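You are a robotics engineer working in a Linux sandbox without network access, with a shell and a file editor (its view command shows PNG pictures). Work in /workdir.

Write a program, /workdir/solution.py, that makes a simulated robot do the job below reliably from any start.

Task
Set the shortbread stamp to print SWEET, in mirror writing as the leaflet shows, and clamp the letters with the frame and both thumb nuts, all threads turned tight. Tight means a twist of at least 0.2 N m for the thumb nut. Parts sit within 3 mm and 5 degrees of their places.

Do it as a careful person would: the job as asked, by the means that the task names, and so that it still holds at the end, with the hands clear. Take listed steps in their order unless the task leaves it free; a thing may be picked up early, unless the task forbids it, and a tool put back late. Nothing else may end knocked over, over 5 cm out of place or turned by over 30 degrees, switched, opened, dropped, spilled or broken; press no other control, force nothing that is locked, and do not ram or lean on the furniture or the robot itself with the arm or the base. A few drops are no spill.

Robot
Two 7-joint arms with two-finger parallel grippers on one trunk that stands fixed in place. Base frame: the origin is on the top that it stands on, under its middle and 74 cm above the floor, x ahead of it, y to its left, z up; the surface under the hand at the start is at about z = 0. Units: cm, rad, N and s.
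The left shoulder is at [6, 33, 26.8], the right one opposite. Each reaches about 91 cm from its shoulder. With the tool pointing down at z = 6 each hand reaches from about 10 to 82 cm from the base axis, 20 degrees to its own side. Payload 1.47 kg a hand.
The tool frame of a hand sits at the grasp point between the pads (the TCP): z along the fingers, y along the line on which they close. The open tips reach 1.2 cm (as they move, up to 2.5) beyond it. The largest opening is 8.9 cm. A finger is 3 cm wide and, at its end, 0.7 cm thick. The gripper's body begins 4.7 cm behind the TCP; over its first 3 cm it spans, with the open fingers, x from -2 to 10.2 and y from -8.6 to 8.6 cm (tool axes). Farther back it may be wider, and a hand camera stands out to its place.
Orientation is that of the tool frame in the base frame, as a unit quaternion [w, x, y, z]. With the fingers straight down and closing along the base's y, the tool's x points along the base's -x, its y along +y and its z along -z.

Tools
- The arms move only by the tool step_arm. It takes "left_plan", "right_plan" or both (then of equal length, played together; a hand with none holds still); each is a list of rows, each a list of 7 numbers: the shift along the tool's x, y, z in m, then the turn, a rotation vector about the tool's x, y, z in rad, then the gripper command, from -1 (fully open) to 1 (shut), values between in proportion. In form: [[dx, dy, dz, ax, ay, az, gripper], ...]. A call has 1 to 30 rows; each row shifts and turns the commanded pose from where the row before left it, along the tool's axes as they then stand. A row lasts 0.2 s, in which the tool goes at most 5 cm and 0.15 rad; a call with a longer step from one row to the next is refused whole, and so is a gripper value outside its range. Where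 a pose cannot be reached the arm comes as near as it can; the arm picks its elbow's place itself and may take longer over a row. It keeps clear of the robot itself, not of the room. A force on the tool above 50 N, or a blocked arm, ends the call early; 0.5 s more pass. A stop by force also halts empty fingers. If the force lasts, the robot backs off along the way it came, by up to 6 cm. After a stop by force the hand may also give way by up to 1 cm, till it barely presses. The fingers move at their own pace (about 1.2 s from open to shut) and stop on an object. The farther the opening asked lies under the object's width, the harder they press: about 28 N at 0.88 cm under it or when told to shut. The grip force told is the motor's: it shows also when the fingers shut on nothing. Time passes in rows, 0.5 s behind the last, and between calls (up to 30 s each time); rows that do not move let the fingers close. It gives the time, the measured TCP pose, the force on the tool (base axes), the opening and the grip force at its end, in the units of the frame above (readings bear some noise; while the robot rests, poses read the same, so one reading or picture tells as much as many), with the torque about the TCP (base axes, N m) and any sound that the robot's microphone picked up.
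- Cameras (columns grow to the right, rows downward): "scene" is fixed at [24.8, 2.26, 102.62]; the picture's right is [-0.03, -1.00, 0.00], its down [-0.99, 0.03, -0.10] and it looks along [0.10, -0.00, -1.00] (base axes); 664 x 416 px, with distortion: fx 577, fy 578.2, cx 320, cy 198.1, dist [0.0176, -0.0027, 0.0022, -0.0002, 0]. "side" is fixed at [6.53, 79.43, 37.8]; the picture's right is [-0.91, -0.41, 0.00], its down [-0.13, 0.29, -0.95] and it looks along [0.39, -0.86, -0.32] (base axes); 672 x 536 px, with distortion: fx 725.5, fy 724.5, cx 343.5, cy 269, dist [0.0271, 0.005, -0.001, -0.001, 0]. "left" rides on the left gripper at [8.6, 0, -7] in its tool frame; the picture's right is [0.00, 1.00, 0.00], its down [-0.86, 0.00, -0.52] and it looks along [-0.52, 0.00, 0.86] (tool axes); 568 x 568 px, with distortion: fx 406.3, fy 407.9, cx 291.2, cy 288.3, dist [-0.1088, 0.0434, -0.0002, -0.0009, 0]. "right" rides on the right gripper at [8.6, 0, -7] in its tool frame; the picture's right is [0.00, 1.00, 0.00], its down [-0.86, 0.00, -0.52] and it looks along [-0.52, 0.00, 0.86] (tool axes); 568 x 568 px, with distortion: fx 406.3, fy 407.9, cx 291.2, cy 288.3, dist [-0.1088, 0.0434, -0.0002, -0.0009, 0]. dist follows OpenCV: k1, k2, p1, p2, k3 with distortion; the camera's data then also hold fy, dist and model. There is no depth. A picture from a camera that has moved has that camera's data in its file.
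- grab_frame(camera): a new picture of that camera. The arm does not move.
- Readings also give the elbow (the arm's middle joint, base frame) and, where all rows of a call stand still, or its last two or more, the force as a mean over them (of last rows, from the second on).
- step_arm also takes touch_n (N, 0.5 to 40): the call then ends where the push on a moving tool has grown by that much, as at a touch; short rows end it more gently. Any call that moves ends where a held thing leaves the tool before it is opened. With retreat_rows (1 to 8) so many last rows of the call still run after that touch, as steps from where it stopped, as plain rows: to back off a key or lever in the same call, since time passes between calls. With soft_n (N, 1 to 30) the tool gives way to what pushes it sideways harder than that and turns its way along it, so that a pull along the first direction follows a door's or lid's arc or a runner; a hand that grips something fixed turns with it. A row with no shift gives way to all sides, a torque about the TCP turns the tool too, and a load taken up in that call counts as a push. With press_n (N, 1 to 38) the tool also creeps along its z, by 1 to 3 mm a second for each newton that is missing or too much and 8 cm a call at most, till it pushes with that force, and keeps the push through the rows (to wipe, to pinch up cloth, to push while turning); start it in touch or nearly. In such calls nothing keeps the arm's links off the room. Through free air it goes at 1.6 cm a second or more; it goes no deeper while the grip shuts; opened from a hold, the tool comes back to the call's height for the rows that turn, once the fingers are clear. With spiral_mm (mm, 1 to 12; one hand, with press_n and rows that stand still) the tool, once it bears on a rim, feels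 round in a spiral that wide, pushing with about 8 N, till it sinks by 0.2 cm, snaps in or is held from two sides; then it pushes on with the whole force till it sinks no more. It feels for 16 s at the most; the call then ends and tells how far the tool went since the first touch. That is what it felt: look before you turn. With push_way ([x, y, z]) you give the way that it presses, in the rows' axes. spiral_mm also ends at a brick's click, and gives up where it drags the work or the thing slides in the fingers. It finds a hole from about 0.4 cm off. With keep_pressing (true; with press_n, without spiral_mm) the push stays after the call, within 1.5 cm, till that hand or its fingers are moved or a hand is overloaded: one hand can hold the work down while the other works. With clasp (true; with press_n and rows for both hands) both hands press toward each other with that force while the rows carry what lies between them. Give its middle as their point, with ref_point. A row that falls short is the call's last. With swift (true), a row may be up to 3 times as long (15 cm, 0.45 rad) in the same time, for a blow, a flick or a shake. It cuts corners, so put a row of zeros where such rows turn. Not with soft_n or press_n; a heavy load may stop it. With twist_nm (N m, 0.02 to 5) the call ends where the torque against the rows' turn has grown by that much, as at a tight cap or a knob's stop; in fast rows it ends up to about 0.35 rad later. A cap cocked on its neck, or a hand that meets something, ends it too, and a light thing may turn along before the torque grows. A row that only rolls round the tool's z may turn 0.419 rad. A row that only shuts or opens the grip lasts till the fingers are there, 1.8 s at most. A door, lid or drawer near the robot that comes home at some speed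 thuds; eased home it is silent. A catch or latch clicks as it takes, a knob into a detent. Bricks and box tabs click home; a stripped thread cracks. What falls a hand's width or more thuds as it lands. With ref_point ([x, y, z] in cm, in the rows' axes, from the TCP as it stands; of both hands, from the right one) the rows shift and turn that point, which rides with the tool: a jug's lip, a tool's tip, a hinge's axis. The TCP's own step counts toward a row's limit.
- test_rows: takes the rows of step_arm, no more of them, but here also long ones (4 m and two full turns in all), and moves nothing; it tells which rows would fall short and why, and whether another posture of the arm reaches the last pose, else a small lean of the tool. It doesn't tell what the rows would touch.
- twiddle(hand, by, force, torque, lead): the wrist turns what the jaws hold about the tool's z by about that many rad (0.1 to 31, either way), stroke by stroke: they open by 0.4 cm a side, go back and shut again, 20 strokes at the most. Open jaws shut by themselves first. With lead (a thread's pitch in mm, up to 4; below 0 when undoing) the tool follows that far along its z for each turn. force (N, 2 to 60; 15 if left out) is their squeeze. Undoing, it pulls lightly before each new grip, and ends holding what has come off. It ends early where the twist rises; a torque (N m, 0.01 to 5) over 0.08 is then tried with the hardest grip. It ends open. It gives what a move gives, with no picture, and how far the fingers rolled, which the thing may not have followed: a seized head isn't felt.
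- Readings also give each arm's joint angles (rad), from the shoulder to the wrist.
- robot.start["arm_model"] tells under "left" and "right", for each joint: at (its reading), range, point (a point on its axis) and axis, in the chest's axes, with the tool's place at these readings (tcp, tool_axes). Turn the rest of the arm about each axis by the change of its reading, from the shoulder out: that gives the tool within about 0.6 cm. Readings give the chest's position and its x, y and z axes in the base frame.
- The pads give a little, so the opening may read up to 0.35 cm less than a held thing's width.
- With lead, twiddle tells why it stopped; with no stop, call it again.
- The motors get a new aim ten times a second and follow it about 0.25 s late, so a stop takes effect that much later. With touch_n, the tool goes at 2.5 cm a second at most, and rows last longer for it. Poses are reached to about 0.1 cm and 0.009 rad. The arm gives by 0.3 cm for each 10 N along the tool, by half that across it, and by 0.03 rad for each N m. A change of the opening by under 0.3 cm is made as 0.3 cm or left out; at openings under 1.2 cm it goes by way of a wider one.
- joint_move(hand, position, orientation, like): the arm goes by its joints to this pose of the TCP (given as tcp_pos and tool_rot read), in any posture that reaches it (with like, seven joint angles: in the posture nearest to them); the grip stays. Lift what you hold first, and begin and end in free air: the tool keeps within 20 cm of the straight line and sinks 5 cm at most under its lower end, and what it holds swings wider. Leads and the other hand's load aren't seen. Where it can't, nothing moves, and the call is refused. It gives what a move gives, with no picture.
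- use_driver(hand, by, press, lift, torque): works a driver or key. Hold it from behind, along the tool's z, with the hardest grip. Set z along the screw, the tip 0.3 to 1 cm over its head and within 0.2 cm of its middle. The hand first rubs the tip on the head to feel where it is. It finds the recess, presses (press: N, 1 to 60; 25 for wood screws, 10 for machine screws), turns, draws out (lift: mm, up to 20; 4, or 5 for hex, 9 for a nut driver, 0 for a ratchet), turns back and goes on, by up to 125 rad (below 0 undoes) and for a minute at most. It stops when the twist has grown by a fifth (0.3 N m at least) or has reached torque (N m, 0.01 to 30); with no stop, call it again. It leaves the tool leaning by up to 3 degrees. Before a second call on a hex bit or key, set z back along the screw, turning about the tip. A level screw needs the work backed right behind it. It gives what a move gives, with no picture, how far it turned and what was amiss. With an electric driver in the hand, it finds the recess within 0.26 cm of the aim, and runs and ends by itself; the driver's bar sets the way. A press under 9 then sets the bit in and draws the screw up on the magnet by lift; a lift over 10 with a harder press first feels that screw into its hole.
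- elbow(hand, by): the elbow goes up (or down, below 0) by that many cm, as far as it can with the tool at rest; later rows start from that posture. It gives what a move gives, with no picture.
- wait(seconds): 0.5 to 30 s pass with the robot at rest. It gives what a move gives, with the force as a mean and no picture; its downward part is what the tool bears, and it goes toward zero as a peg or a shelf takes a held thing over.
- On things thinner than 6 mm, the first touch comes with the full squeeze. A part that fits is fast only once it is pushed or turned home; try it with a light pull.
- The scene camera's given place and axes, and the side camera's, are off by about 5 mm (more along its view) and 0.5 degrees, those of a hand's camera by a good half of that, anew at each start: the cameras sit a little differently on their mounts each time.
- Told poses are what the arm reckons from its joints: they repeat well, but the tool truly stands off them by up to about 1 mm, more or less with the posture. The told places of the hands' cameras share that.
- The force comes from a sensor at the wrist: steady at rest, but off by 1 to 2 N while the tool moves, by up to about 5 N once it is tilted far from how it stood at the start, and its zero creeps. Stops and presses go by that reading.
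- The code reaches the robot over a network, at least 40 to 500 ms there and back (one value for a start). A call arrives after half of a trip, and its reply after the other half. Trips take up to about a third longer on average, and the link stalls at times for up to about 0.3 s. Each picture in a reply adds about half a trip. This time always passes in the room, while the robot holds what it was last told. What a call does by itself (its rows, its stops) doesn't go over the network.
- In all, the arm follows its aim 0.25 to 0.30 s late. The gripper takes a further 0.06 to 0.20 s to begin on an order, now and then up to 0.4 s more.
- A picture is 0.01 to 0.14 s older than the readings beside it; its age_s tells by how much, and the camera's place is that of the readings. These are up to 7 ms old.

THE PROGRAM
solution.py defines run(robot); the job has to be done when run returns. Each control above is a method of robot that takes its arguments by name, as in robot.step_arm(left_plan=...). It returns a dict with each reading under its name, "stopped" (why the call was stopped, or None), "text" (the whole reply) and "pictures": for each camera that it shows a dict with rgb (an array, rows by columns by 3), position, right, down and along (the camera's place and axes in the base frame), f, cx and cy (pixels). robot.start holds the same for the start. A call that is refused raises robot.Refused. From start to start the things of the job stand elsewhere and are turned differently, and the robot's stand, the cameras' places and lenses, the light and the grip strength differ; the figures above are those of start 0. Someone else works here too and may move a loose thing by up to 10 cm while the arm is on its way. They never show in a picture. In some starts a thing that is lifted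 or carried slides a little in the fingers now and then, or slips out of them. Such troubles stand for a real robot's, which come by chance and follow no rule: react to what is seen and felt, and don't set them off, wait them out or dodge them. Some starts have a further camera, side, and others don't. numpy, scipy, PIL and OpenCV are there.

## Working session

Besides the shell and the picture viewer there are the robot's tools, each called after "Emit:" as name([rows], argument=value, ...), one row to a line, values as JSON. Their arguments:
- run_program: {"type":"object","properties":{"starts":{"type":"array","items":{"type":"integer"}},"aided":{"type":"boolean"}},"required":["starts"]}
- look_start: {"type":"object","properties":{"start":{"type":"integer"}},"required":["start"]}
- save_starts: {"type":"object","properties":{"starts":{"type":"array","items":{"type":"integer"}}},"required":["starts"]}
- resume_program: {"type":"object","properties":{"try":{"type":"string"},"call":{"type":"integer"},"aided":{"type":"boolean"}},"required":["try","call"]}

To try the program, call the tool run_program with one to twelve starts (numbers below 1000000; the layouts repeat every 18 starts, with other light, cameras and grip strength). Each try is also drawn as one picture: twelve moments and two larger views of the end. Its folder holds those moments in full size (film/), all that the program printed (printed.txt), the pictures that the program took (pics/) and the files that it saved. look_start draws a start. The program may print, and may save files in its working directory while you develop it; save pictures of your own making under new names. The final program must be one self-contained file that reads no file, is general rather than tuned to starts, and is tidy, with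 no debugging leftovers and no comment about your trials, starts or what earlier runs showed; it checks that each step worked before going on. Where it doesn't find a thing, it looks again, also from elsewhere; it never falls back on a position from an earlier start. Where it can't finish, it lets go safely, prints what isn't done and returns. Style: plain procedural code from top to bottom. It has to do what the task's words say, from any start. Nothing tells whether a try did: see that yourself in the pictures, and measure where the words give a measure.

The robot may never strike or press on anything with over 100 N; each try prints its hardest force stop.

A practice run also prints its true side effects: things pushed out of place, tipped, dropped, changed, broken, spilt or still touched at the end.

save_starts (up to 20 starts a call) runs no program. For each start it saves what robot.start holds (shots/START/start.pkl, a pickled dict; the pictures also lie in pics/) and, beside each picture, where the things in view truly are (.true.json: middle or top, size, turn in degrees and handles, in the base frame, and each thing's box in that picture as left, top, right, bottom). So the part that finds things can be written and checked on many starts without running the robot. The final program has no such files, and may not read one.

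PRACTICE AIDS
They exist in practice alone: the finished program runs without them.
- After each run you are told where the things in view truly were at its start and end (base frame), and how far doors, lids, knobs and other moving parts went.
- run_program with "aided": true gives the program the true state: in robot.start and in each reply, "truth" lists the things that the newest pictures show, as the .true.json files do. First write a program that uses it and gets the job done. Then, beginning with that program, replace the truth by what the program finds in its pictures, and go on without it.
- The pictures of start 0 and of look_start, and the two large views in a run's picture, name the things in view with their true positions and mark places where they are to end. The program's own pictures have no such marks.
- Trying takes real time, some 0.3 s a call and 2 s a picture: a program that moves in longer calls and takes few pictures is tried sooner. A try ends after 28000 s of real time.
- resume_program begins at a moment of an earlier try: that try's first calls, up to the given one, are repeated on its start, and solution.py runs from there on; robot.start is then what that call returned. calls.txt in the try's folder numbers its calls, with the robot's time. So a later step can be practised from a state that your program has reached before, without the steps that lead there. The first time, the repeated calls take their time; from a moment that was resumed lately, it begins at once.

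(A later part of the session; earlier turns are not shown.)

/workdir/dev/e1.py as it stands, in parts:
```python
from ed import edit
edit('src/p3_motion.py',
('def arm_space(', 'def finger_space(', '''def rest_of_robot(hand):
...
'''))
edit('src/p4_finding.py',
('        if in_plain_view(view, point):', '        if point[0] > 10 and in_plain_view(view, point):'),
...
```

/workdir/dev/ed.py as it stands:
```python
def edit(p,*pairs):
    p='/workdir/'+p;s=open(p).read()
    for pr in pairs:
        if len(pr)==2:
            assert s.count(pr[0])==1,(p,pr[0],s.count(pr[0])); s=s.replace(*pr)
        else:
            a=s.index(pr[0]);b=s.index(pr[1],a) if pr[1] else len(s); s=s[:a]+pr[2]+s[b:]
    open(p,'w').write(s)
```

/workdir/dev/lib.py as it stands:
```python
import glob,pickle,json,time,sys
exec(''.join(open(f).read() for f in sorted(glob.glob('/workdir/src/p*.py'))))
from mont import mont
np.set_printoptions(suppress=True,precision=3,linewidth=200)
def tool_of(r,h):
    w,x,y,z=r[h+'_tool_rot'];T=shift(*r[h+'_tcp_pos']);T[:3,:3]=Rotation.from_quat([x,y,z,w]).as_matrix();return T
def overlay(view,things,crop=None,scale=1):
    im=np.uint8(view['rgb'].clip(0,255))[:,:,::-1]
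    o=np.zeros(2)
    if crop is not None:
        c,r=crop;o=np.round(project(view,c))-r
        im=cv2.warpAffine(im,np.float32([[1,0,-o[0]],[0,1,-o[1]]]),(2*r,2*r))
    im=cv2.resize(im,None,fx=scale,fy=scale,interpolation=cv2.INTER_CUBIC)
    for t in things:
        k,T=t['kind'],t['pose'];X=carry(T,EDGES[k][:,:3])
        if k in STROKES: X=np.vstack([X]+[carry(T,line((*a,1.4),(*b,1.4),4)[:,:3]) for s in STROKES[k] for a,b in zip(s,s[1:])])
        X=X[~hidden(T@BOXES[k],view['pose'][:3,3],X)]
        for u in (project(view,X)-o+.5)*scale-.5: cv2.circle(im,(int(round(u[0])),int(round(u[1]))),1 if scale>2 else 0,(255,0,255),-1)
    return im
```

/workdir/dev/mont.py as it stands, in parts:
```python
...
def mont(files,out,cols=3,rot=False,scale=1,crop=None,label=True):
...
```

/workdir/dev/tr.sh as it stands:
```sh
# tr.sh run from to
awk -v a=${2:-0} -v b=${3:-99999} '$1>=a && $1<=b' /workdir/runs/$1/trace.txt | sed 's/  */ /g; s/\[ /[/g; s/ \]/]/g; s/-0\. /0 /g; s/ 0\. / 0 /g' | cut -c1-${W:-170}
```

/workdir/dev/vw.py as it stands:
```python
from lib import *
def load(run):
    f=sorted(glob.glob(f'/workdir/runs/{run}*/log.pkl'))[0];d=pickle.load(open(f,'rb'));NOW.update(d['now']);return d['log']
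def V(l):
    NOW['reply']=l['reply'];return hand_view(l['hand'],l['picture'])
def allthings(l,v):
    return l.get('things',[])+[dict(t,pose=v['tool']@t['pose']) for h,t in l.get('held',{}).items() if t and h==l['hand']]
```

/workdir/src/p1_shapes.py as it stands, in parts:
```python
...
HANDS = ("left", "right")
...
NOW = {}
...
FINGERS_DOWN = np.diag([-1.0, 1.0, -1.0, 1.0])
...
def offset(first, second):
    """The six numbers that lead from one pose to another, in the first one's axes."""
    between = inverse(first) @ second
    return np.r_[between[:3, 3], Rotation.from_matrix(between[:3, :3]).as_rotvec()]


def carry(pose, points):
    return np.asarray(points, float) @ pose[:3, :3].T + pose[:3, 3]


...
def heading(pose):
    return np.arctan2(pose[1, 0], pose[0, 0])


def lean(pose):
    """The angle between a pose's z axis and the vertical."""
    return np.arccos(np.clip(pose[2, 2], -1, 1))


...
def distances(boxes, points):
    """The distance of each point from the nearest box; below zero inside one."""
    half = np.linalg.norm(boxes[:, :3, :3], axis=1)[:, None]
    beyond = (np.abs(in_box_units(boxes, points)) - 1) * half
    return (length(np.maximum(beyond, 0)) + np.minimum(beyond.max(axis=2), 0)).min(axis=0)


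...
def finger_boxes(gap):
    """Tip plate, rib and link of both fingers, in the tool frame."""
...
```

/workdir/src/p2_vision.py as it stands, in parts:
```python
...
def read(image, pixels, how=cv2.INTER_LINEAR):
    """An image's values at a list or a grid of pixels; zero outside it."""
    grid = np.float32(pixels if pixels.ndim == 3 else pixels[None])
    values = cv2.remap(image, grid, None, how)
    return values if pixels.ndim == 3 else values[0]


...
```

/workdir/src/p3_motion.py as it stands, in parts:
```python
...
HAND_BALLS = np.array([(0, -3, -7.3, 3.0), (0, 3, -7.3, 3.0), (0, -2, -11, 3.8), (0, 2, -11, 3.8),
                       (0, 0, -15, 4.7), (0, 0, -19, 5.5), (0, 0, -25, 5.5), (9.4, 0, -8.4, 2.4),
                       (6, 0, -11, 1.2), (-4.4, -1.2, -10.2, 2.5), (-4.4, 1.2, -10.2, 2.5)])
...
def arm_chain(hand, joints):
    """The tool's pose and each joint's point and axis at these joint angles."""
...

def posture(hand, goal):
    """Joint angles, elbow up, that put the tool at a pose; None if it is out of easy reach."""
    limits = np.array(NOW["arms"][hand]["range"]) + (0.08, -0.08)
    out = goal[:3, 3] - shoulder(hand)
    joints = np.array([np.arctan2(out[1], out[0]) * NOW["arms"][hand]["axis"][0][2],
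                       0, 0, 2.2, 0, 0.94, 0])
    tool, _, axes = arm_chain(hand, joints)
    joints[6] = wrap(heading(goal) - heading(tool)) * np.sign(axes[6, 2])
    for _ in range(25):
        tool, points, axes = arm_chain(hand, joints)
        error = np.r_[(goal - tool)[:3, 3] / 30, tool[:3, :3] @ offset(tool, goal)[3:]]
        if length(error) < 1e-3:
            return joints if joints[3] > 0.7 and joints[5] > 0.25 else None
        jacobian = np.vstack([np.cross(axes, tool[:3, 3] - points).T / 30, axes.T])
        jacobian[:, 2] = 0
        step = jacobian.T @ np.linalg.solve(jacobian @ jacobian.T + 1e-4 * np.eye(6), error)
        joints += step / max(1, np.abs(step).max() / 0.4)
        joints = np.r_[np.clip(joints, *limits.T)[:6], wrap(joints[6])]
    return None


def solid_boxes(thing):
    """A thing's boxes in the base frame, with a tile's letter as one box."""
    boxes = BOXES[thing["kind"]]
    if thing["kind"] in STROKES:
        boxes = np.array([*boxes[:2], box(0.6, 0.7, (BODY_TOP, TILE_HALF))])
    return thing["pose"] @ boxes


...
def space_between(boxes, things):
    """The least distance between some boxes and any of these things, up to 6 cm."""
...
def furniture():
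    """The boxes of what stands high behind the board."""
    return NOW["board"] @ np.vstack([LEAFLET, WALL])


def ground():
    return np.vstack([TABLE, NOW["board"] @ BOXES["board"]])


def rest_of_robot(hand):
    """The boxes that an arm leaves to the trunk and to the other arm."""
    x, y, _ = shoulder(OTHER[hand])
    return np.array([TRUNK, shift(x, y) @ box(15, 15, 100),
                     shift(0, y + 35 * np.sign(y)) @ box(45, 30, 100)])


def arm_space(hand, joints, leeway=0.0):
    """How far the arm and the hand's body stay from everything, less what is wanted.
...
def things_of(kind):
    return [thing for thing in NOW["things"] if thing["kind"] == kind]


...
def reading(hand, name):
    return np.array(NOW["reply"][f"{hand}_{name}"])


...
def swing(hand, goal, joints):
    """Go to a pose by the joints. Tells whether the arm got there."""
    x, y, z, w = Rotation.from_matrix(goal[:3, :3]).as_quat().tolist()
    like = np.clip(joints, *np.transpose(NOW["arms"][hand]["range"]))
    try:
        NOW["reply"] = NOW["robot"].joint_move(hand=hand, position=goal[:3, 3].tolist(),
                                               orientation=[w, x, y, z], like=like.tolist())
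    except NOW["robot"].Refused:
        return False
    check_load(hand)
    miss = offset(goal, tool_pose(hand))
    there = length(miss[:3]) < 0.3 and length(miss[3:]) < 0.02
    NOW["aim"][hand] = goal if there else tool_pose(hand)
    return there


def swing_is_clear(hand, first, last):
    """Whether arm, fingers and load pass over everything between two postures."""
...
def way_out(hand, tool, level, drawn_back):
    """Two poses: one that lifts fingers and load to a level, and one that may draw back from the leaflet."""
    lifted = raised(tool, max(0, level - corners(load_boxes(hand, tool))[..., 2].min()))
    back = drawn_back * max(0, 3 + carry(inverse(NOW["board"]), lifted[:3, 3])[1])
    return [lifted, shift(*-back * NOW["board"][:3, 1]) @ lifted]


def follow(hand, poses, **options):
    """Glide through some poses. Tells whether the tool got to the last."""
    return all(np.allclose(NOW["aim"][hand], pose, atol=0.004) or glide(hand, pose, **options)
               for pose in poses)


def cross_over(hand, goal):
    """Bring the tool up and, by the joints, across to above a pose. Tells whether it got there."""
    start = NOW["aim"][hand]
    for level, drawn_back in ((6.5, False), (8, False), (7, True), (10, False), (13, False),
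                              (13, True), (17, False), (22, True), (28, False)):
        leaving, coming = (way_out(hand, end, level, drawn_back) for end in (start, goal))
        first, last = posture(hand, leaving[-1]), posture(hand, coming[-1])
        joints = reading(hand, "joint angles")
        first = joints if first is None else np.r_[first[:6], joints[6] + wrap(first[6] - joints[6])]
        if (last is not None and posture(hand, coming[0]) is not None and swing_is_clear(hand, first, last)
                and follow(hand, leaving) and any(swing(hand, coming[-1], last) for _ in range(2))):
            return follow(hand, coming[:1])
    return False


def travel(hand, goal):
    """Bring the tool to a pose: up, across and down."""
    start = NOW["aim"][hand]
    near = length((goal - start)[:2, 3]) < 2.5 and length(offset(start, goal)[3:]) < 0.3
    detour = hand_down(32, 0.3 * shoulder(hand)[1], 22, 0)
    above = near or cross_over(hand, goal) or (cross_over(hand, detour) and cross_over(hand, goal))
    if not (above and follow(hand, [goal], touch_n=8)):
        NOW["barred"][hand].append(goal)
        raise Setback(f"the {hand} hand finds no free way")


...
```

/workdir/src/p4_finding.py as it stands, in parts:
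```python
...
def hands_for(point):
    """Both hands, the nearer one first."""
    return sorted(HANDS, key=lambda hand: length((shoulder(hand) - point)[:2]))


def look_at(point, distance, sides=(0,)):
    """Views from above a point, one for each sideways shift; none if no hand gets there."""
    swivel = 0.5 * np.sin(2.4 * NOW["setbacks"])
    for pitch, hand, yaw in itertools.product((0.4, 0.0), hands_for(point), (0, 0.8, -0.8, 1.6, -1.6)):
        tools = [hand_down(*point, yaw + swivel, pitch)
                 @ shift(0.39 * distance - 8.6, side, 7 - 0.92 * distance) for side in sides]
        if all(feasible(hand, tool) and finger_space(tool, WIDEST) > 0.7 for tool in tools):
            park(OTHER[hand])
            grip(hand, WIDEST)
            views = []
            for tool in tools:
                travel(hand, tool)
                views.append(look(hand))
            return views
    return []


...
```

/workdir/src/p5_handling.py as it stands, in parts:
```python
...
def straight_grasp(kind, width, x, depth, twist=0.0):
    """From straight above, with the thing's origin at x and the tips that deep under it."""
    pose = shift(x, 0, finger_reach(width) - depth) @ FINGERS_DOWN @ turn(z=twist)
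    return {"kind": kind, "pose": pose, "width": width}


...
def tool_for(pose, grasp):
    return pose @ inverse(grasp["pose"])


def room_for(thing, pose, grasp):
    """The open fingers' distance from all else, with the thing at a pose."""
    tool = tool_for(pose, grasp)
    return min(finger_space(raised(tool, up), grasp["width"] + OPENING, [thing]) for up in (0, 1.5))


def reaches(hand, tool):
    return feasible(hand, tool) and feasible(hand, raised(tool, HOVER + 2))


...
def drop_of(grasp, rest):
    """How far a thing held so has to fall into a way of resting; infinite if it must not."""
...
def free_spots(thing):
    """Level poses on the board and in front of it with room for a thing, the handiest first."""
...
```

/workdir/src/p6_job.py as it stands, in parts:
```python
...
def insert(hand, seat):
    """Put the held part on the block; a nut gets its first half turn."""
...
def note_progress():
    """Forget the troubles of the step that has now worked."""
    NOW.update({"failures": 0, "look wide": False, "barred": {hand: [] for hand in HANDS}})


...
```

```bash
cd /workdir/dev && cat mont.py v1.py; python - <<'E'
from vw import *
ims=[]
L=load('017_start557')
for i in (60,63,64,65,72,73):
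    l=L[i];v=V(l);ims.append(overlay(v,[t for t in l['things'] if t['kind']=='block']))
    print(i,l['reply']['clock'],[(t['centre'],t['yaw'],t['tilt']) for t in l['truth'] if 'block' in t['name']])
mont(ims,3)
E
```

```text
import cv2,numpy as np,sys
def mont(files,out,cols=3,rot=False,scale=1,crop=None,label=True):
    ims=[]
    for f in files:
        im=cv2.imread(f) if isinstance(f,str) else f
        if crop: im=im[crop[1]:crop[3],crop[0]:crop[2]]
        if rot: im=im[::-1,::-1].copy()
        im=cv2.resize(im,None,fx=scale,fy=scale,interpolation=cv2.INTER_CUBIC if scale>=1 else cv2.INTER_AREA)
        if label and isinstance(f,str): cv2.putText(im,f.split('/')[-1][:-4],(5,16),0,0.5,(0,0,255),1)
        ims.append(im)
    h=max(i.shape[0] for i in ims);w=max(i.shape[1] for i in ims)
    ims=[cv2.copyMakeBorder(i,0,h-i.shape[0],0,w-i.shape[1],cv2.BORDER_CONSTANT) for i in ims]
    while len(ims)%cols: ims.append(np.zeros_like(ims[0]))
    cv2.imwrite(out,np.vstack([np.hstack(ims[i:i+cols]) for i in range(0,len(ims),cols)]))
from vw import *
L=load(sys.argv[1]); ims=[]
for i in map(int,sys.argv[2:]):
    l=L[i]; v=V(l); ts=allthings(l,v)
    h=l['held'][l['hand']]
    c=(v['tool']@h['pose'])[:3,3] if h else carry(v['tool'],(0,0,5))
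    ims.append(overlay(v,ts,(c,75),3))
mont(ims,'m1.png',cols=3)
60 618.2 [([40.2, -21.9, 2.8], 90.0, 0)]
63 646.0 [([34.0, -17.8, 2.5], 98.0, 90)]
64 657.8 [([34.0, -17.8, 2.5], 98.0, 90)]
65 663.4 [([34.0, -17.8, 2.5], 98.0, 90)]
72 725.5 [([34.0, -17.8, 2.5], 98.0, 90)]
73 734.6 [([34.0, -17.8, 2.5], 98.0, 90)]Traceback (most recent call last):
  File "<stdin>", line 7, in <module>
  File "/workdir/dev/mont.py", line 14, in mont
    cv2.imwrite(out,np.vstack([np.hstack(ims[i:i+cols]) for i in range(0,len(ims),cols)]))
    ~~~~~~~~~~~^^^^^^^^^^^^^^^^^^^^^^^^^^^^^^^^^^^^^^^^^^^^^^^^^^^^^^^^^^^^^^^^^^^^^^^^^^^
cv2.error: OpenCV(4.12.0) :-1: error: (-5:Bad argument) in function 'imwrite'
> Overload resolution failed:
>  - Expected 'filename' to be a str or path-like object
>  - Expected 'filename' to be a str or path-like object
```

View /workdir/dev/m1.png

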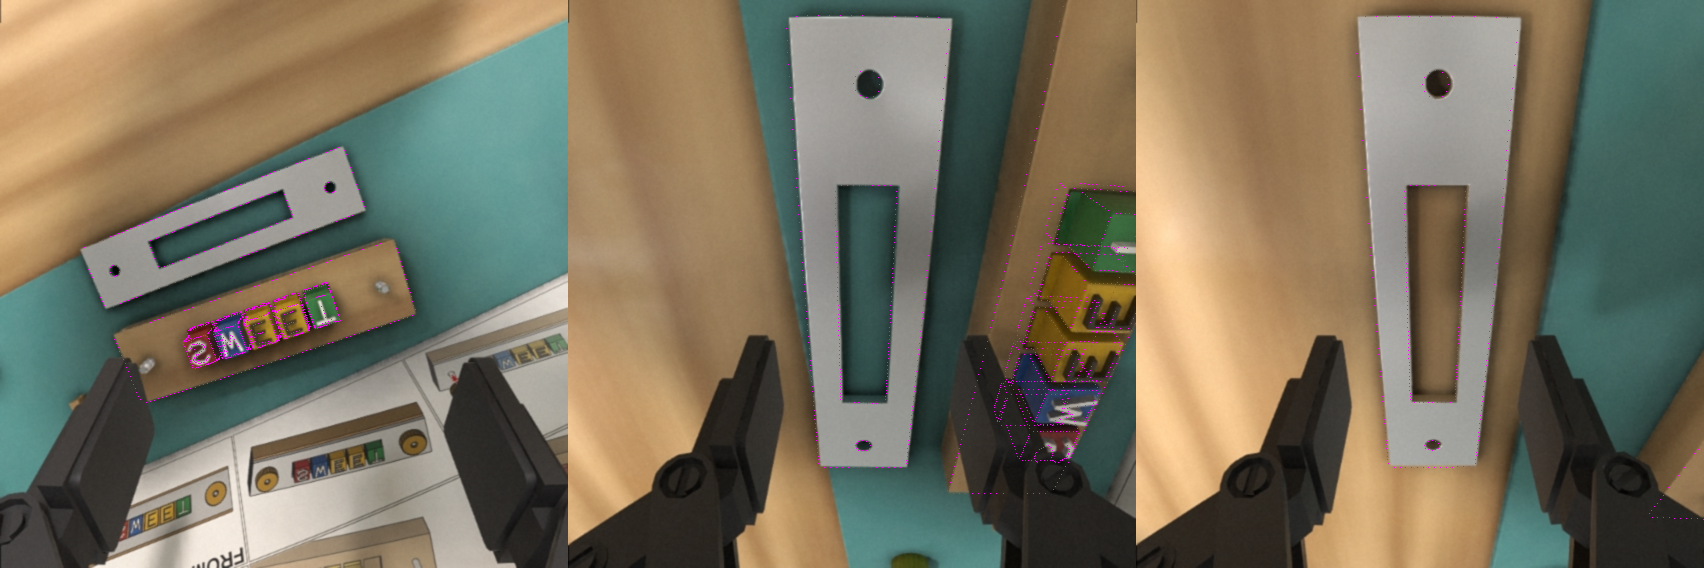

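```bash
cd /workdir/dev && python - <<'E'
from vw import *
ims=[]
L=load('017_start557')
for i in (60,61,62,63,72,73):
    l=L[i];v=V(l);ims.append(overlay(v,[t for t in l['things'] if t['kind']=='block']))
    print(i,l['reply']['clock'],l['hand'],v['tool'][:3,3],[(t['centre'],t['yaw'],t['tilt']) for t in l['truth'] if 'block' in t['name']])
mont(ims,'m1.png',3,scale=.8)
E
awk '$0 ~ /6[1-4][0-9]\.[0-9]/' /workdir/runs/017_start557/calls.txt | cut -c1-200 | head -40
```

```text
60 618.2 right [ 43.46 -15.65  20.42] [([40.2, -21.9, 2.8], 90.0, 0)]
61 628.2 right [ 40.11 -36.97   9.79] [([40.2, -21.9, 2.8], 90.0, 0)]
62 632.2 right [ 36.11 -25.66   9.75] [([40.2, -21.9, 2.8], 90.0, 0)]
63 646.0 right [ 33.25 -33.09   6.26] [([34.0, -17.8, 2.5], 98.0, 90)]
72 725.5 right [ 41.06 -20.32  19.93] [([34.0, -17.8, 2.5], 98.0, 90)]
73 734.6 right [ 37.28 -11.03  19.93] [([34.0, -17.8, 2.5], 98.0, 90)]
320 617.1 s joint_move
321 618.2 s wait
322 618.3 s grab_frame
323 627.1 s joint_move
324 628.2 s wait
325 628.3 s grab_frame
326 631.1 s joint_move
327 632.2 s wait
328 632.3 s grab_frame
329 636.6 s step_arm
330 643.2 s joint_move
331 644.9 s step_arm
332 646.0 s wait
333 646.0 s grab_frame
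334 647.2 s step_arm
```

View /workdir/dev/m1.png

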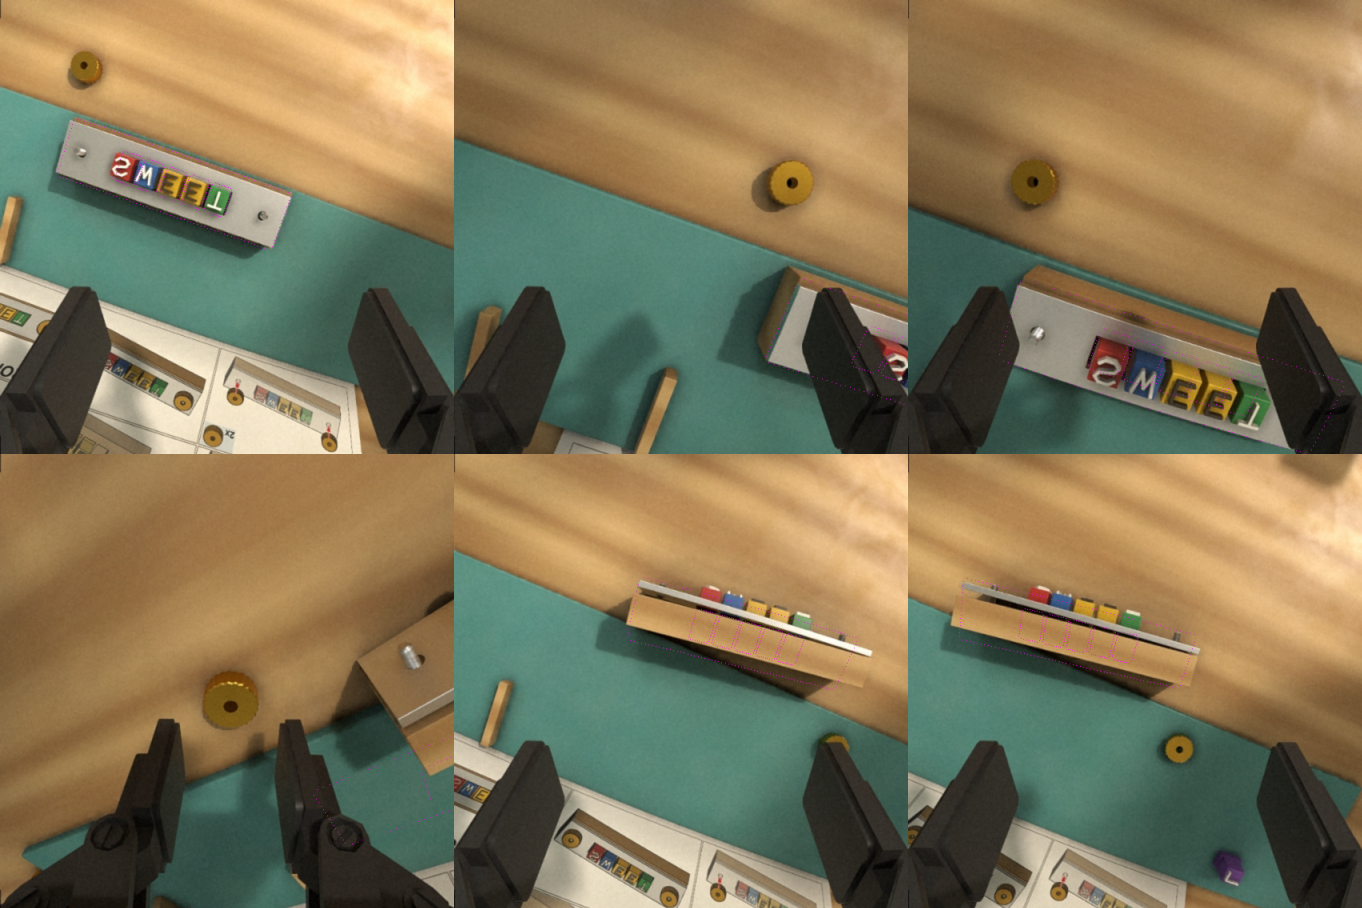

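```bash
cd /workdir/dev && cat moved.py; python - <<'E'
from vw import *
L=load('017_start557');note_progress()
a,b=(np.array(L[i]['reply']['right_joint angles']) for i in (62,63));print(a,b)
NOW['reply']=L[63]['reply'];NOW['things']=L[62]['things'];NOW['gap']['right']=3.55;NOW['held']=dict.fromkeys(HANDS)
T=tool_of(L[63]['reply'],'right');up=way_out('right',T,6.5,False)[0];b2=posture('right',up);print(b2)
ts=[t for t in NOW['things'] if t['kind']=='block' or 'seat' in t]
for j in np.linspace(a,b2,9):
    T=arm_chain('right',j)[0];print(T[:3,3].round(1),round(space_between(T@finger_boxes(3.55),ts),1),round(arm_space('right',j),1))
E
python - <<'E'
import sys;sys.path.insert(0,'/workdir/dev')
import pickle,glob,numpy as np
# moves of things that no hand was holding: distance and tilt change
for f in sorted(glob.glob('/workdir/runs/01[3-7]*/log.pkl')):
    L=pickle.load(open(f,'rb'))['log'];last={};out=[]
    tr=[l.split() for l in open(f.replace('log.pkl','trace.txt'))]
    for i,l in enumerate(L):
        for t in l['truth'] or []:
            n=t['name']
            if not any(k in n for k in('block','orange','purple','leaflet','board')): continue
            c=l['reply']['clock']
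            if n in last:
                o,c0=last[n];d=np.linalg.norm(np.subtract(t['centre'],o['centre'])[:2])
                mine=any(w[1] in('take','put_down') and c0-15<float(w[0])<c+15 and ('block' in w or w[1]=='put_down') for w in tr if len(w)>2) and 'block' in n and c<260
                if d>2 and not mine: out.append(f"{n} {c0:.0f}-{c:.0f}s {d:.1f}cm tilt {o['tilt']}->{t['tilt']}")
            last[n]=t,c
    if out: print(f.split('/')[-2],out)
E
```

```text
from vw import *
# when did the things that should stay put move?
for run in sys.argv[1:]:
    L=load(run); last={}
    for i,l in enumerate(L):
        for t in l['truth'] or []:
            n=t['name']
            if not any(k in n for k in ('leaflet','board','orange','purple')): continue
            v=np.r_[t['centre'],t.get('yaw') or 0]
            if n in last and (np.abs(v-last[n][1])>(.12,.12,.12,1.5)).any(): print(run,n,'between',last[n][0],L[last[n][0]]['reply']['clock'],'and',i,l['reply']['clock'],v-last[n][1])
            last[n]=(i,v)
[ 1.777  0.852 -1.62   2.372  0.709  1.398  2.419] [ 0.031 -0.337 -0.04   2.932 -0.028  0.548 -2.599]
[-0.002 -0.443  0.     2.909 -0.003  0.676 -2.615]
[ 36.1 -25.7   9.8] 3.0 7.6
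[ 32.4 -29.2   5.4] 1.1 2.4
[ 28.9 -30.3   2.7] -0.1 0.2
[ 26.5 -29.9   1.5] 2.5 -0.1
[ 25.8 -28.9   1.5] 6.0 -3.5
[ 26.6 -28.3   2.4] 4.9 -1.1
[ 28.5 -28.7   4.1] 1.8 3.6
[ 31.  -30.2   6.3] 3.6 6.0
[ 33.2 -33.1   9. ] 3.6 9.0
014_start0 ['stamp block 1280-1298s 20.6cm tilt 0->25']
015_start12 ['stamp block 1101-1221s 2.4cm tilt 0->0']
016_start3 ['stamp block 1064-1080s 13.5cm tilt 0->1']
017_start549 ['orange letter tile 94-106s 2.9cm tilt 0->90']
017_start557 ['stamp block 632-646s 7.4cm tilt 0->90']
```

```bash
cd /workdir/dev && cat > post.py <<'E'
from vw import *
n=bad=0
for f in sorted(glob.glob(f'/workdir/runs/{sys.argv[1]}*/log.pkl')):
    run=f.split('/')[-2];d=pickle.load(open(f,'rb'));NOW.update(d['now']);L=d['log']
    for i,l in enumerate(L):
        h=l['hand'];q=np.array(l['reply'][h+'_joint angles']);T=tool_of(l['reply'],h);p=posture(h,T);n+=1
        if p is None or np.abs(q-p)[:6].max()>.3:
            bad+=1;print(run[:3],run[9:],i,h[0],l['tag'].split('/')[-1][:7],T[:3,3].round(0),None if p is None else p.round(1),q.round(1))
print(bad,n,np.array(NOW['arms']['left']['range']).T)
E
python post.py '01[67]' | sed 's/  */ /g' | cut -c1-130 | tail -70
```

```text
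016 0 25 l sight [45. 15. 8.] [ 0.4 0.1 0. 2.4 -0. 0.6 3.1] [ 0.9 0.1 -0.5 2.4 0.1 0.7 3.1]
016 0 47 l inspect [40. 14. 11.] [ 0.5 0.2 0. 2.1 0. 1.2 -3.1] [ 0.1 0.2 0.4 2.1 -0.1 1.2 -3.1]
016 0 62 l survey [46. 27. 30.] [ 0.1 0.1 0. 1.7 0. 1.8 -3.1] [-0.3 0.1 0.4 1.7 -0. 1.8 -3. ]
016 0 75 r survey [ 46. -41. 30.] [-0.2 0.1 0. 1.7 0. 1.8 -3.1] [-0.5 0.1 0.3 1.7 -0. 1.8 -3.1]
016 0 106 l survey [45. 20. 30.] [ 0.2 0. 0. 1.8 0.2 1.6 -2.5] [-0.1 0. 0.3 1.8 0.2 1.6 -2.5]
016 0 111 l survey [46. 16. 30.] [ 0.4 0.2 0. 1.6 -0. 1.8 3.1] [ 0.7 0.2 -0.4 1.6 0. 1.8 3.1]
016 0 114 r survey [ 46. -53. 30.] [-0.5 0.2 0. 1.5 -0. 1.8 3.1] [-0.1 0.3 -0.4 1.5 0.1 1.8 3.1]
016 0 157 r inspect [ 40. -24. 10.] [ 0.2 0.1 0. 2.3 0. 1.1 -3.1] [-0.1 0.1 0.3 2.3 -0. 1.1 -3.1]
016 11 17 l inspect [36. 36. 11.] [-0.1 -0. 0. 2.4 -0. 1.1 3.1] [-0.7 -0. 0.6 2.4 -0. 1.1 3.1]
016 13 24 l inspect [41. 33. 10.] [0. 0.1 0. 2.3 0. 1.2 3.1] [-0.7 0.2 0.7 2.3 -0.1 1.2 -3.1]
016 14 11 l inspect [33. 33. 11.] [-0. -0.2 0. 2.6 0. 1.1 3.1] [-0.5 -0.2 0.5 2.6 0.1 1.1 3.1]
016 14 39 l inspect [43. 43. 11.] [-0.1 0.1 0. 2.2 -0.3 1.1 2.7] [ 0.3 0.1 -0.4 2.2 -0.2 1.1 2.6]
016 14 70 l inspect [36. 15. 12.] [ 0.5 0.1 0. 2.3 0. 1.2 -3.1] [-0.1 0.1 0.7 2.3 -0. 1.2 -3.1]
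016 14 95 l inspect [36. 19. 13.] [ 0.5 -0. 0. 2.3 -0. 1.2 3.1] [ 1.9 1.1 -1.7 2.2 0.8 1.7 2.3]
016 14 98 l inspect [36. 19. 13.] [ 0.5 -0. 0. 2.3 -0. 1.2 3.1] [ 1.9 1.1 -1.7 2.3 0.8 1.6 2.3]
016 15 12 l inspect [36. 31. 11.] [ 0. -0.1 0. 2.5 0. 1.1 -3.1] [ 0.8 -0.1 -0.8 2.4 -0. 1.1 -3.1]
016 15 20 l line_up [34. 3. 8.] [0.8 0. 0. 2.5 0. 0.6 2.4] [ 0.2 0.1 0.6 2.4 -0. 0.6 2.5]
016 2 14 l inspect [41. 36. 11.] [-0.1 0.1 0. 2.3 -0. 1.2 3.1] [ 0.4 0.1 -0.4 2.3 0. 1.2 3.1]
016 2 34 l line_up [42. 15. 9.] [0.5 0. 0. 2.5 0. 0.7 2. ] [ 0.1 0. 0.4 2.5 -0. 0.7 2. ]
016 3 34 l inspect [35. 47. 10.] [-0.4 0. 0. 2.4 -0. 1.1 3.1] [-2.1 -1.2 1.4 2.3 0.9 1.7 2.2]
016 3 90 l survey [46. 27. 30.] [ 0.1 0.1 0. 1.7 0. 1.8 -3.1] [-0.2 0.1 0.3 1.7 -0. 1.8 -3.1]
016 3 129 l survey [46. 16. 30.] [ 0.4 0.2 0. 1.6 -0. 1.8 3.1] [ 0.8 0.2 -0.4 1.6 0. 1.8 3.1]
016 3 138 r survey [ 46. -53. 30.] [-0.5 0.2 0. 1.5 -0. 1.8 3.1] [-0.1 0.3 -0.4 1.5 0.1 1.8 3. ]
016 3 142 l inspect [38. 15. 20.] [ 0.5 0. 0. 2.1 0. 1.4 -3.1] [-0.8 0.1 1.3 2.1 -0. 1.4 -3.1]
016 3 144 l inspect [39. 20. 12.] [ 0.4 0.1 0. 2.3 -0. 1.2 3.1] [ 0.9 0.1 -0.6 2.3 0. 1.2 3.1]
016 3 150 l inspect [38. 15. 20.] [ 0.5 0. 0. 2.1 0. 1.5 -3.1] [-0.7 0.1 1.2 2.1 -0. 1.5 -3.1]
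016 3 162 r sight [ 35. -15. 6.] [ 0.6 -0.1 0. 2.7 -0.4 0.5 3.1] [ 0.3 -0.1 0.3 2.8 -0.3 0.5 3.1]
016 397 17 l inspect [38. 32. 11.] [ 0. 0. 0. 2.4 0. 1.2 -3.1] [-1.4 1.4 1.7 2.3 -1. 1.8 -2.2]
016 397 28 l inspect [38. 47. 11.] [-0.4 0.1 0. 2.3 -0. 1.2 3.1] [ 0. 0.1 -0.4 2.3 0. 1.2 3. ]
016 4 7 l inspect [37. 30. 11.] [ 0.1 -0. 0. 2.4 0. 1.1 -3.1] [ 0.9 -0. -0.8 2.4 0. 1.1 -3.1]
016 4 24 l inspect [41. 30. 11.] [ 0.1 0.1 0. 2.3 0. 1.2 -3.1] [-0.4 0.1 0.4 2.3 -0. 1.2 -3.1]
016 4 65 l inspect [48. 33. 14.] [-0. 0.2 0. 2. -0. 1.3 3.1] [ 0.5 0.3 -0.6 2. 0.1 1.3 3. ]
016 4 68 l inspect [48. 33. 13.] [-0. 0.3 0. 2. 0. 1.3 3.1] [ 0.5 0.3 -0.6 2. 0.1 1.3 3. ]
016 8 12 l inspect [39. 31. 11.] [ 0.1 0.1 0. 2.3 0. 1.2 -3.1] [-0.6 0.1 0.7 2.3 -0. 1.2 -3.1]
016 8 36 l inspect [37. 37. 11.] [-0.1 0. 0. 2.4 -0. 1.1 3.1] [ 1.4 1.2 -1.7 2.3 0.9 1.7 2.2]
016 9 8 l inspect [39. 34. 11.] [-0. 0. 0. 2.3 -0. 1.2 3.1] [ 1.4 1.2 -1.7 2.3 0.9 1.7 2.3]
016 9 13 l inspect [41. 42. 11.] [-0.2 0.1 0. 2.2 -0.1 1.2 3. ] [ 0.2 0.1 -0.4 2.2 -0. 1.2 3. ]
016 9 61 r inspect [ 41. -22. 11.] [ 0.3 0.1 0. 2.2 -0. 1.2 3.1] [ 0.8 0.2 -0.5 2.2 0.1 1.2 3.1]
017 11 17 l inspect [36. 36. 11.] [-0.1 -0. 0. 2.4 -0. 1.1 3.1] [-0.7 -0. 0.7 2.4 -0. 1.1 3.1]
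017 11 28 l inspect [45. 32. 11.] [ 0. 0.2 0. 2.1 0. 1.2 -3.1] [-0.3 0.2 0.4 2.1 -0.1 1.2 -3.1]
017 541 28 l inspect [36. 45. 11.] [-0.4 0. 0. 2.4 -0. 1.2 3.1] [-2.1 -1.2 1.4 2.3 0.9 1.7 2.3]
017 545 14 l line_up [40. 13. 9.] [ 0.5 -0. 0. 2.5 0. 0.7 2.1] [ 0.2 -0. 0.3 2.5 0. 0.7 2.1]
017 545 24 l inspect [49. 34. 13.] [-0. 0. 0. 2.3 0. 0.8 3.1] [ 1.5 0.3 -1.5 2.3 0.5 0.9 2.8]
017 545 71 l survey [46. 26. 30.] [ 0.1 0.1 0. 1.7 0. 1.8 -3.1] [-0.3 0.1 0.4 1.7 -0. 1.8 -3.1]
017 546 32 l inspect [35. 30. 11.] [ 0.1 -0.1 0. 2.5 0. 1.1 -3.1] [ 0.4 -0.1 -0.3 2.5 0. 1.1 -3.1]
017 547 11 l inspect [36. 34. 11.] [-0. -0.1 0. 2.5 -0. 1.1 3.1] [-0.9 -0.1 0.8 2.5 0.1 1.1 3.1]
017 547 20 l line_up [40. 9. 9.] [ 0.6 0. 0. 2.4 -0. 0.7 2.2] [ 0.2 0. 0.4 2.4 -0. 0.7 2.2]
017 547 26 l line_up [40. 11. 9.] [ 0.6 0. 0. 2.5 -0. 0.7 2.1] [ 0.2 0. 0.3 2.5 -0. 0.7 2.1]
017 547 39 l inspect [43. 46. 11.] [-0.3 0.2 0. 2.1 -0. 1.2 3.1] [ 0.1 0.2 -0.5 2.1 0.1 1.2 3. ]
017 549 8 l inspect [39. 34. 11.] [-0. 0. 0. 2.4 -0. 1.2 3.1] [ 1.4 1.2 -1.7 2.3 0.9 1.7 2.3]
017 550 12 l inspect [50. 33. 13.] [0. 0. 0. 2.3 0. 0.8 3.1] [-1.1 0.1 1.1 2.3 -0.1 0.8 -3.1]
017 550 20 l line_up [42. 17. 9.] [ 0.4 -0. 0. 2.5 0. 0.7 2. ] [ 0.1 -0. 0.3 2.5 0. 0.7 2. ]
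017 551 17 l inspect [37. 36. 11.] [-0.1 -0. 0. 2.4 -0. 1.1 3.1] [-0.8 -0. 0.7 2.4 -0. 1.1 3.1]
017 551 28 l inspect [46. 32. 11.] [ 0. 0.2 0. 2.1 0. 1.2 -3.1] [-0.3 0.2 0.3 2.1 -0.1 1.2 -3.1]
017 552 39 l inspect [58. 48. 11.] [-0.3 0.7 0. 1.4 0. 1.5 -3.1] [-0.1 0.7 -0.3 1.4 0.2 1.5 3.1]
017 554 29 l survey [46. 27. 30.] [ 0.1 0.1 0. 1.7 0. 1.8 -3.1] [-0.2 0.1 0.3 1.7 -0. 1.8 -3.1]
017 556 34 l inspect [39. 42. 11.] [-0.3 0. 0. 2.3 0. 1.2 -3.1] [-0.9 0.1 0.6 2.3 -0. 1.2 -3.1]
017 557 19 r inspect [ 45. -32. 13.] [ 0. 0.2 0. 2.1 0. 1.3 -3.1] [-0.3 0.2 0.4 2.1 -0.1 1.3 -3.1]
017 557 52 r inspect [ 41. -35. 11.] [-0. 0.1 0. 2.3 -0. 1.2 3.1] [ 0.5 0.1 -0.5 2.3 0. 1.2 3.1]
017 557 62 r inspect [ 36. -26. 10.] [ 0.3 -0. 0. 2.4 -0. 1.1 3.1] [ 1.8 0.9 -1.6 2.4 0.7 1.4 2.4]
017 557 72 r inspect [ 41. -20. 20.] [ 0.4 0. 0. 2.1 -0. 1.5 3.1] [ 1.3 0.1 -1. 2.1 0. 1.4 3.1]
61 1957 [[-3.054 -2.025 -3.054 -0.052 -3.054 -1.658 -3.054]
 [ 3.054 2.059 3.054 3.159 3.054 3.107 3.054]]
```

```bash
cd /workdir/dev && python - <<'E'
from ed import edit
edit('src/p3_motion.py',
('''            return joints if joints[3] > 0.7 and joints[5] > 0.25 else None
''','''            easy = joints[3] > 0.7 and joints[5] > 0.25 and limits[6, 0] < joints[6] < limits[6, 1]
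            return joints if easy else None
'''),
('''        leaving, coming = (way_out''','def travel','''        leaving, coming = (way_out(hand, end, level, drawn_back) for end in (start, goal))
        first, last, above = (posture(hand, pose) for pose in (leaving[-1], coming[-1], coming[0]))
        if last is None or above is None or not (first is None or swing_is_clear(hand, first, last)):
            continue
        # The arm picks its elbow's place itself, so the swing is checked again from how it stands.
        if (follow(hand, leaving) and swing_is_clear(hand, reading(hand, "joint angles"), last)
                and any(swing(hand, coming[-1], last) for _ in range(2))):
            return follow(hand, coming[:1])
    return False


'''),
('''    like = np.clip(joints, *np.transpose(NOW["arms"][hand]["range"]))
''',''),('like=like.tolist()','like=joints.tolist()'))
edit('src/p4_finding.py',('''    for pitch, hand, yaw in itertools.product((0.4, 0.0), hands_for(point), (0, 0.8, -0.8, 1.6, -1.6)):
''','''    yaws = (0, 0.4, -0.4, 0.8, -0.8, 1.6, -1.6)
    for pitch, hand, yaw in itertools.product((0.4, 0.0), hands_for(point), yaws):
'''))
E
python - <<'E'
from vw import *
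L=load('017_start554');note_progress();l=L[7];NOW['reply']=l['reply'];NOW['things']=l['things'];b=things_of('block')[0]
for t in NOW['things']: print(t['kind'],t['pose'][:3,3].round(1),round(lean(t['pose']),2))
for tw in (0,np.pi):
  for x in (0,3,-3):
    for d in (1.7,1.1):
        g=straight_grasp('block',5.0,x,d,tw);T=tool_for(b['pose'],g);print(tw,x,d,round(room_for(b,b['pose'],g),2),drop_of(g,np.eye(4)),[reaches(h,T) for h in HANDS])
print([s[:2,3].round(0).tolist() for s in free_spots(b)])
E
sh tr.sh 017_start550 0 3000 | grep -B3 SETBACK | cut -c1-220
```

```text
block [30.7 18.3  2.9] 0.18
frame [44.5 -1.6  2.5] 0.03
E [28.8 41.3  0.8] 1.57
T [38.7 24.   2.2] 0.0
W [41.1 50.6  2.2] 0.0
L [44.4 43.4  2.2] 0.0
S [27.5 39.1  1.4] 0.0
A [35.8 49.   2.2] 0.0
nut [38.  13.5  1.4] 0.0
nut [39.5  5.4  1.4] 0.0
E [28.3 42.8  1.4] 0.0
0 0 1.7 3.6 0 [False, np.False_]
0 0 1.1 3.75 0 [False, np.False_]
0 3 1.7 1.81 0 [False, np.False_]
0 3 1.1 2.06 0 [np.True_, np.False_]
0 -3 1.7 3.07 0 [False, np.False_]
0 -3 1.1 3.2 0 [False, np.False_]
3.141592653589793 0 1.7 3.6 0 [False, np.False_]
3.141592653589793 0 1.1 3.75 0 [False, np.False_]
3.141592653589793 3 1.7 3.07 0 [False, np.False_]
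3.141592653589793 3 1.1 3.2 0 [False, np.False_]
3.141592653589793 -3 1.7 1.81 0 [False, np.False_]
3.141592653589793 -3 1.1 2.06 0 [np.True_, np.False_]
[[28.0, 16.0], [28.0, 20.0], [28.0, 12.0], [28.0, 8.0], [28.0, 24.0], [28.0, 4.0], [28.0, -0.0], [28.0, -4.0], [28.0, -8.0]]
302.7 REFUSED joint_move it found no way there; nothing moved
304.7 REFUSED joint_move it found no way there; nothing moved
304.7 REFUSED joint_move it found no way there; nothing moved
304.7 SETBACK relay/put_down the left hand finds no free way
--
317.2 REFUSED joint_move it found no way there; nothing moved
319.3 REFUSED joint_move it found no way there; nothing moved
319.3 REFUSED joint_move it found no way there; nothing moved
319.3 SETBACK clear_hands/put_aside/put_down the left hand finds no free way
--
331.7 REFUSED joint_move it found no way there; nothing moved
333.7 REFUSED joint_move it found no way there; nothing moved
333.7 REFUSED joint_move it found no way there; nothing moved
333.7 SETBACK clear_hands/put_aside/put_down the left hand finds no free way
```

```bash
cd /workdir/dev && cat > why.py <<'E'
from vw import *
def why(hand,T):
    j=posture(hand,T)
    if j is None: return 'no IK'
    tool, points, _ = arm_chain(hand, j)
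    forearm = np.linspace(points[5], points[3], 6)
    centres = np.vstack([carry(tool, HAND_BALLS[:, :3]), forearm]);radii = np.r_[HAND_BALLS[:, 3], np.full(len(forearm), 6.5)]
    low = np.vstack([ground()] + [solid_boxes(thing) for thing in NOW["things"]])
    return j.round(2),np.round([(distances(low, centres) - radii).min() - 0.7,(distances(furniture(), centres) - radii).min() - 1.0,(distances(rest_of_robot(hand), centres) - radii)[:len(HAND_BALLS) + 1].min()],1)
def P(p): return np.r_[p[:3, 3], np.degrees([heading(p), lean(p)])].round(1)
E
sh tr.sh 017_start550 255 400 | uniq -f1 | cut -c1-160; python - <<'E'
from why import *
import lib,inspect as I
L=load('017_start554');note_progress();l=L[7];NOW['reply']=l['reply'];NOW['things']=l['things'];b=things_of('block')[0]
src=open('/workdir/src/p3_motion.py').read();s=src[src.index('def posture'):src.index('def solid_boxes')].replace('if easy else None','');exec(s,vars(lib));import why as W;W.posture=lib.posture
for tw in (0,np.pi):
    g=straight_grasp('block',5.0,0,1.7,tw);T=tool_for(b['pose'],g)
    for h in HANDS: print(h,why(h,T),why(h,tool_for(free_spots(b)[0],g)))
L=load('017_start550');note_progress()
for i in range(20,34): l=L[i];print(i,l['reply']['clock'],l['tag'],P(tool_of(l['reply'],l['hand'])@FINGERS_DOWN),np.round(l['reply'][l['hand']+'_joint angles'],1)) if 'survey' not in l['tag'] else 0
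E
```

```text
263.1 find #24 E [34.1 21.1 0.8 -155.8 90.] 0.02 True 
273.9 sight #25 [0. -0.02 0.06 -0.79 0 0.]
282.0 take left E gap 1.79 27.1 [-1.25 0 2.48] q7 -1.874
283.6 REFUSED joint_move it found no way there; nothing moved
304.7 SETBACK relay/put_down the left hand finds no free way
304.7 REFUSED joint_move it found no way there; nothing moved
319.3 SETBACK clear_hands/put_aside/put_down the left hand finds no free way
319.3 REFUSED joint_move it found no way there; nothing moved
333.7 SETBACK clear_hands/put_aside/put_down the left hand finds no free way
339.5 check_hold #26 [0.02 0 0.03 0.02 -0.04 -0.01]
348.7 put_down left [31.18 9.96 1.4 150.01 0.]
382.8 survey #31 block [42.1 17.9 3.1 -89.7 0.3] 0.00; frame [49.6 -1.6 2.5 -90. 0.8] 0.00; E [30.3 28.7 1.4 55.1 0.] 0.10; L [49.2 43.5 2.2 1.4 0.] 0.07; T [38
left (array([ 0.5 , -0.21,  0.  ,  3.01, -0.43,  0.2 ,  2.57]), array([ 4.2, 15.3,  7.2])) (array([ 0.65, -0.16,  0.  ,  2.92, -0.  ,  0.38,  2.22]), array([ 3.5, 15.7,  7.8]))
right (array([ 1.17,  0.56,  0.  ,  1.89, -0.28,  0.64, -0.27]), array([ 4.2, 15.3, -0.3])) (array([ 1.14,  0.51,  0.  ,  1.96,  0.  ,  0.67, -0.43]), array([ 3.5, 15.7,  1.8]))
left (array([ 0.5 , -0.21,  0.  ,  3.01, -0.43,  0.2 , -0.57]), array([ 4.2, 15.3,  7.2])) (array([ 0.65, -0.16,  0.  ,  2.92, -0.  ,  0.38, -0.92]), array([ 3.5, 15.7,  7.8]))
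right (array([ 1.16,  0.56,  0.  ,  1.89, -0.28,  0.64,  2.87]), array([ 4.2, 15.3, -0.3])) (array([1.14, 0.51, 0.  , 1.96, 0.  , 0.67, 2.72]), array([ 3.5, 15.7,  1.8]))
20 227.6 insert/line_up [ 42.2  16.8   9.3 -90.2   0.1] [ 0.1 -0.   0.3  2.5  0.   0.7  2. ]
21 249.8 find/inspect [47.3 10.1 12.9  0.1 22.8] [ 0.4  0.4  0.1  1.8  0.1  1.3 -2.8]
22 253.0 find/inspect [47.4 22.  12.9  0.1 23. ] [ 0.2  0.3 -0.   1.9  0.1  1.3 -3. ]
23 259.4 find/inspect [39.3 15.2  9.9  0.1 23. ] [ 0.4  0.2 -0.   2.2  0.2  1.1 -2.8]
24 263.1 find/inspect [39.3 27.   9.9  0.1 23. ] [ 0.3  0.1 -0.1  2.3  0.1  1.1 -3. ]
25 273.9 relay/take/sight [32.6 20.4  6.5 24.2 11.5] [ 0.5 -0.3  0.   3.  -0.4  0.4 -1.9]
26 339.5 clear_hands/put_aside/put_down [ 32.5   9.3   8.8 -30.4  61.5] [ 0.6  0.7  0.   1.6  0.1  1.9 -3. ]
32 399.9 lay_block/inspect_plate [48.9 15.3 20.3 22.8 22.8] [ 0.3  0.2  0.   1.8  0.2  1.4 -2.5]
33 403.6 lay_block/inspect_plate [45.  24.4 20.3 22.8 22.8] [ 0.2  0.1 -0.1  2.   0.2  1.4 -2.7]
```

```bash
cd /workdir/dev && python - <<'E'
from why import *
ims=[]
L=load('017_start545');note_progress()
for i in (44,45,46,47,53,54):
    l=L[i];v=V(l);ims.append(overlay(v,[t for t in L[max(i,47)]['things'] if t['kind']=='frame']))
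    print(i,l['reply']['clock'],l['hand'],[(t['centre'],t['yaw'],t['tilt']) for t in l['truth'] if 'block' in t['name'] or 'frame' in t['name']])
mont(ims,'m1.png',3,scale=1)
print(NOW['mount fit'],[offset(NOW['told mount'][h],NOW['mount'][h]) for h in HANDS])
E
```

```text
44 577.8 right [([40.4, 16.3, 2.8], 90.0, 0), ([35.4, 16.2, 7.0], -90.0, 1)]
45 601.3 left [([40.4, 16.3, 2.8], 90.0, 0), ([40.4, 16.3, 3.5], -90.0, 0)]
46 605.6 left [([40.4, 16.3, 2.8], 90.0, 0), ([40.4, 16.3, 3.5], -90.0, 0)]
47 617.7 left [([40.4, 16.3, 2.8], 90.0, 0), ([40.4, 16.3, 3.5], -90.0, 0)]
53 699.5 left [([40.9, 16.3, 2.8], 90.0, 0), ([41.0, 16.3, 3.5], -90.0, 0)]
54 703.8 left [([40.9, 16.3, 2.8], 90.0, 0), ([41.0, 16.3, 3.5], -90.0, 0)]
{'left': 0.9935897435897436, 'right': 0.9935897435897436} [array([ 0.293,  0.048, -0.311,  0.001,  0.001,  0.001]), array([-0.191, -0.157, -0.039,  0.001, -0.001, -0.001])]
```

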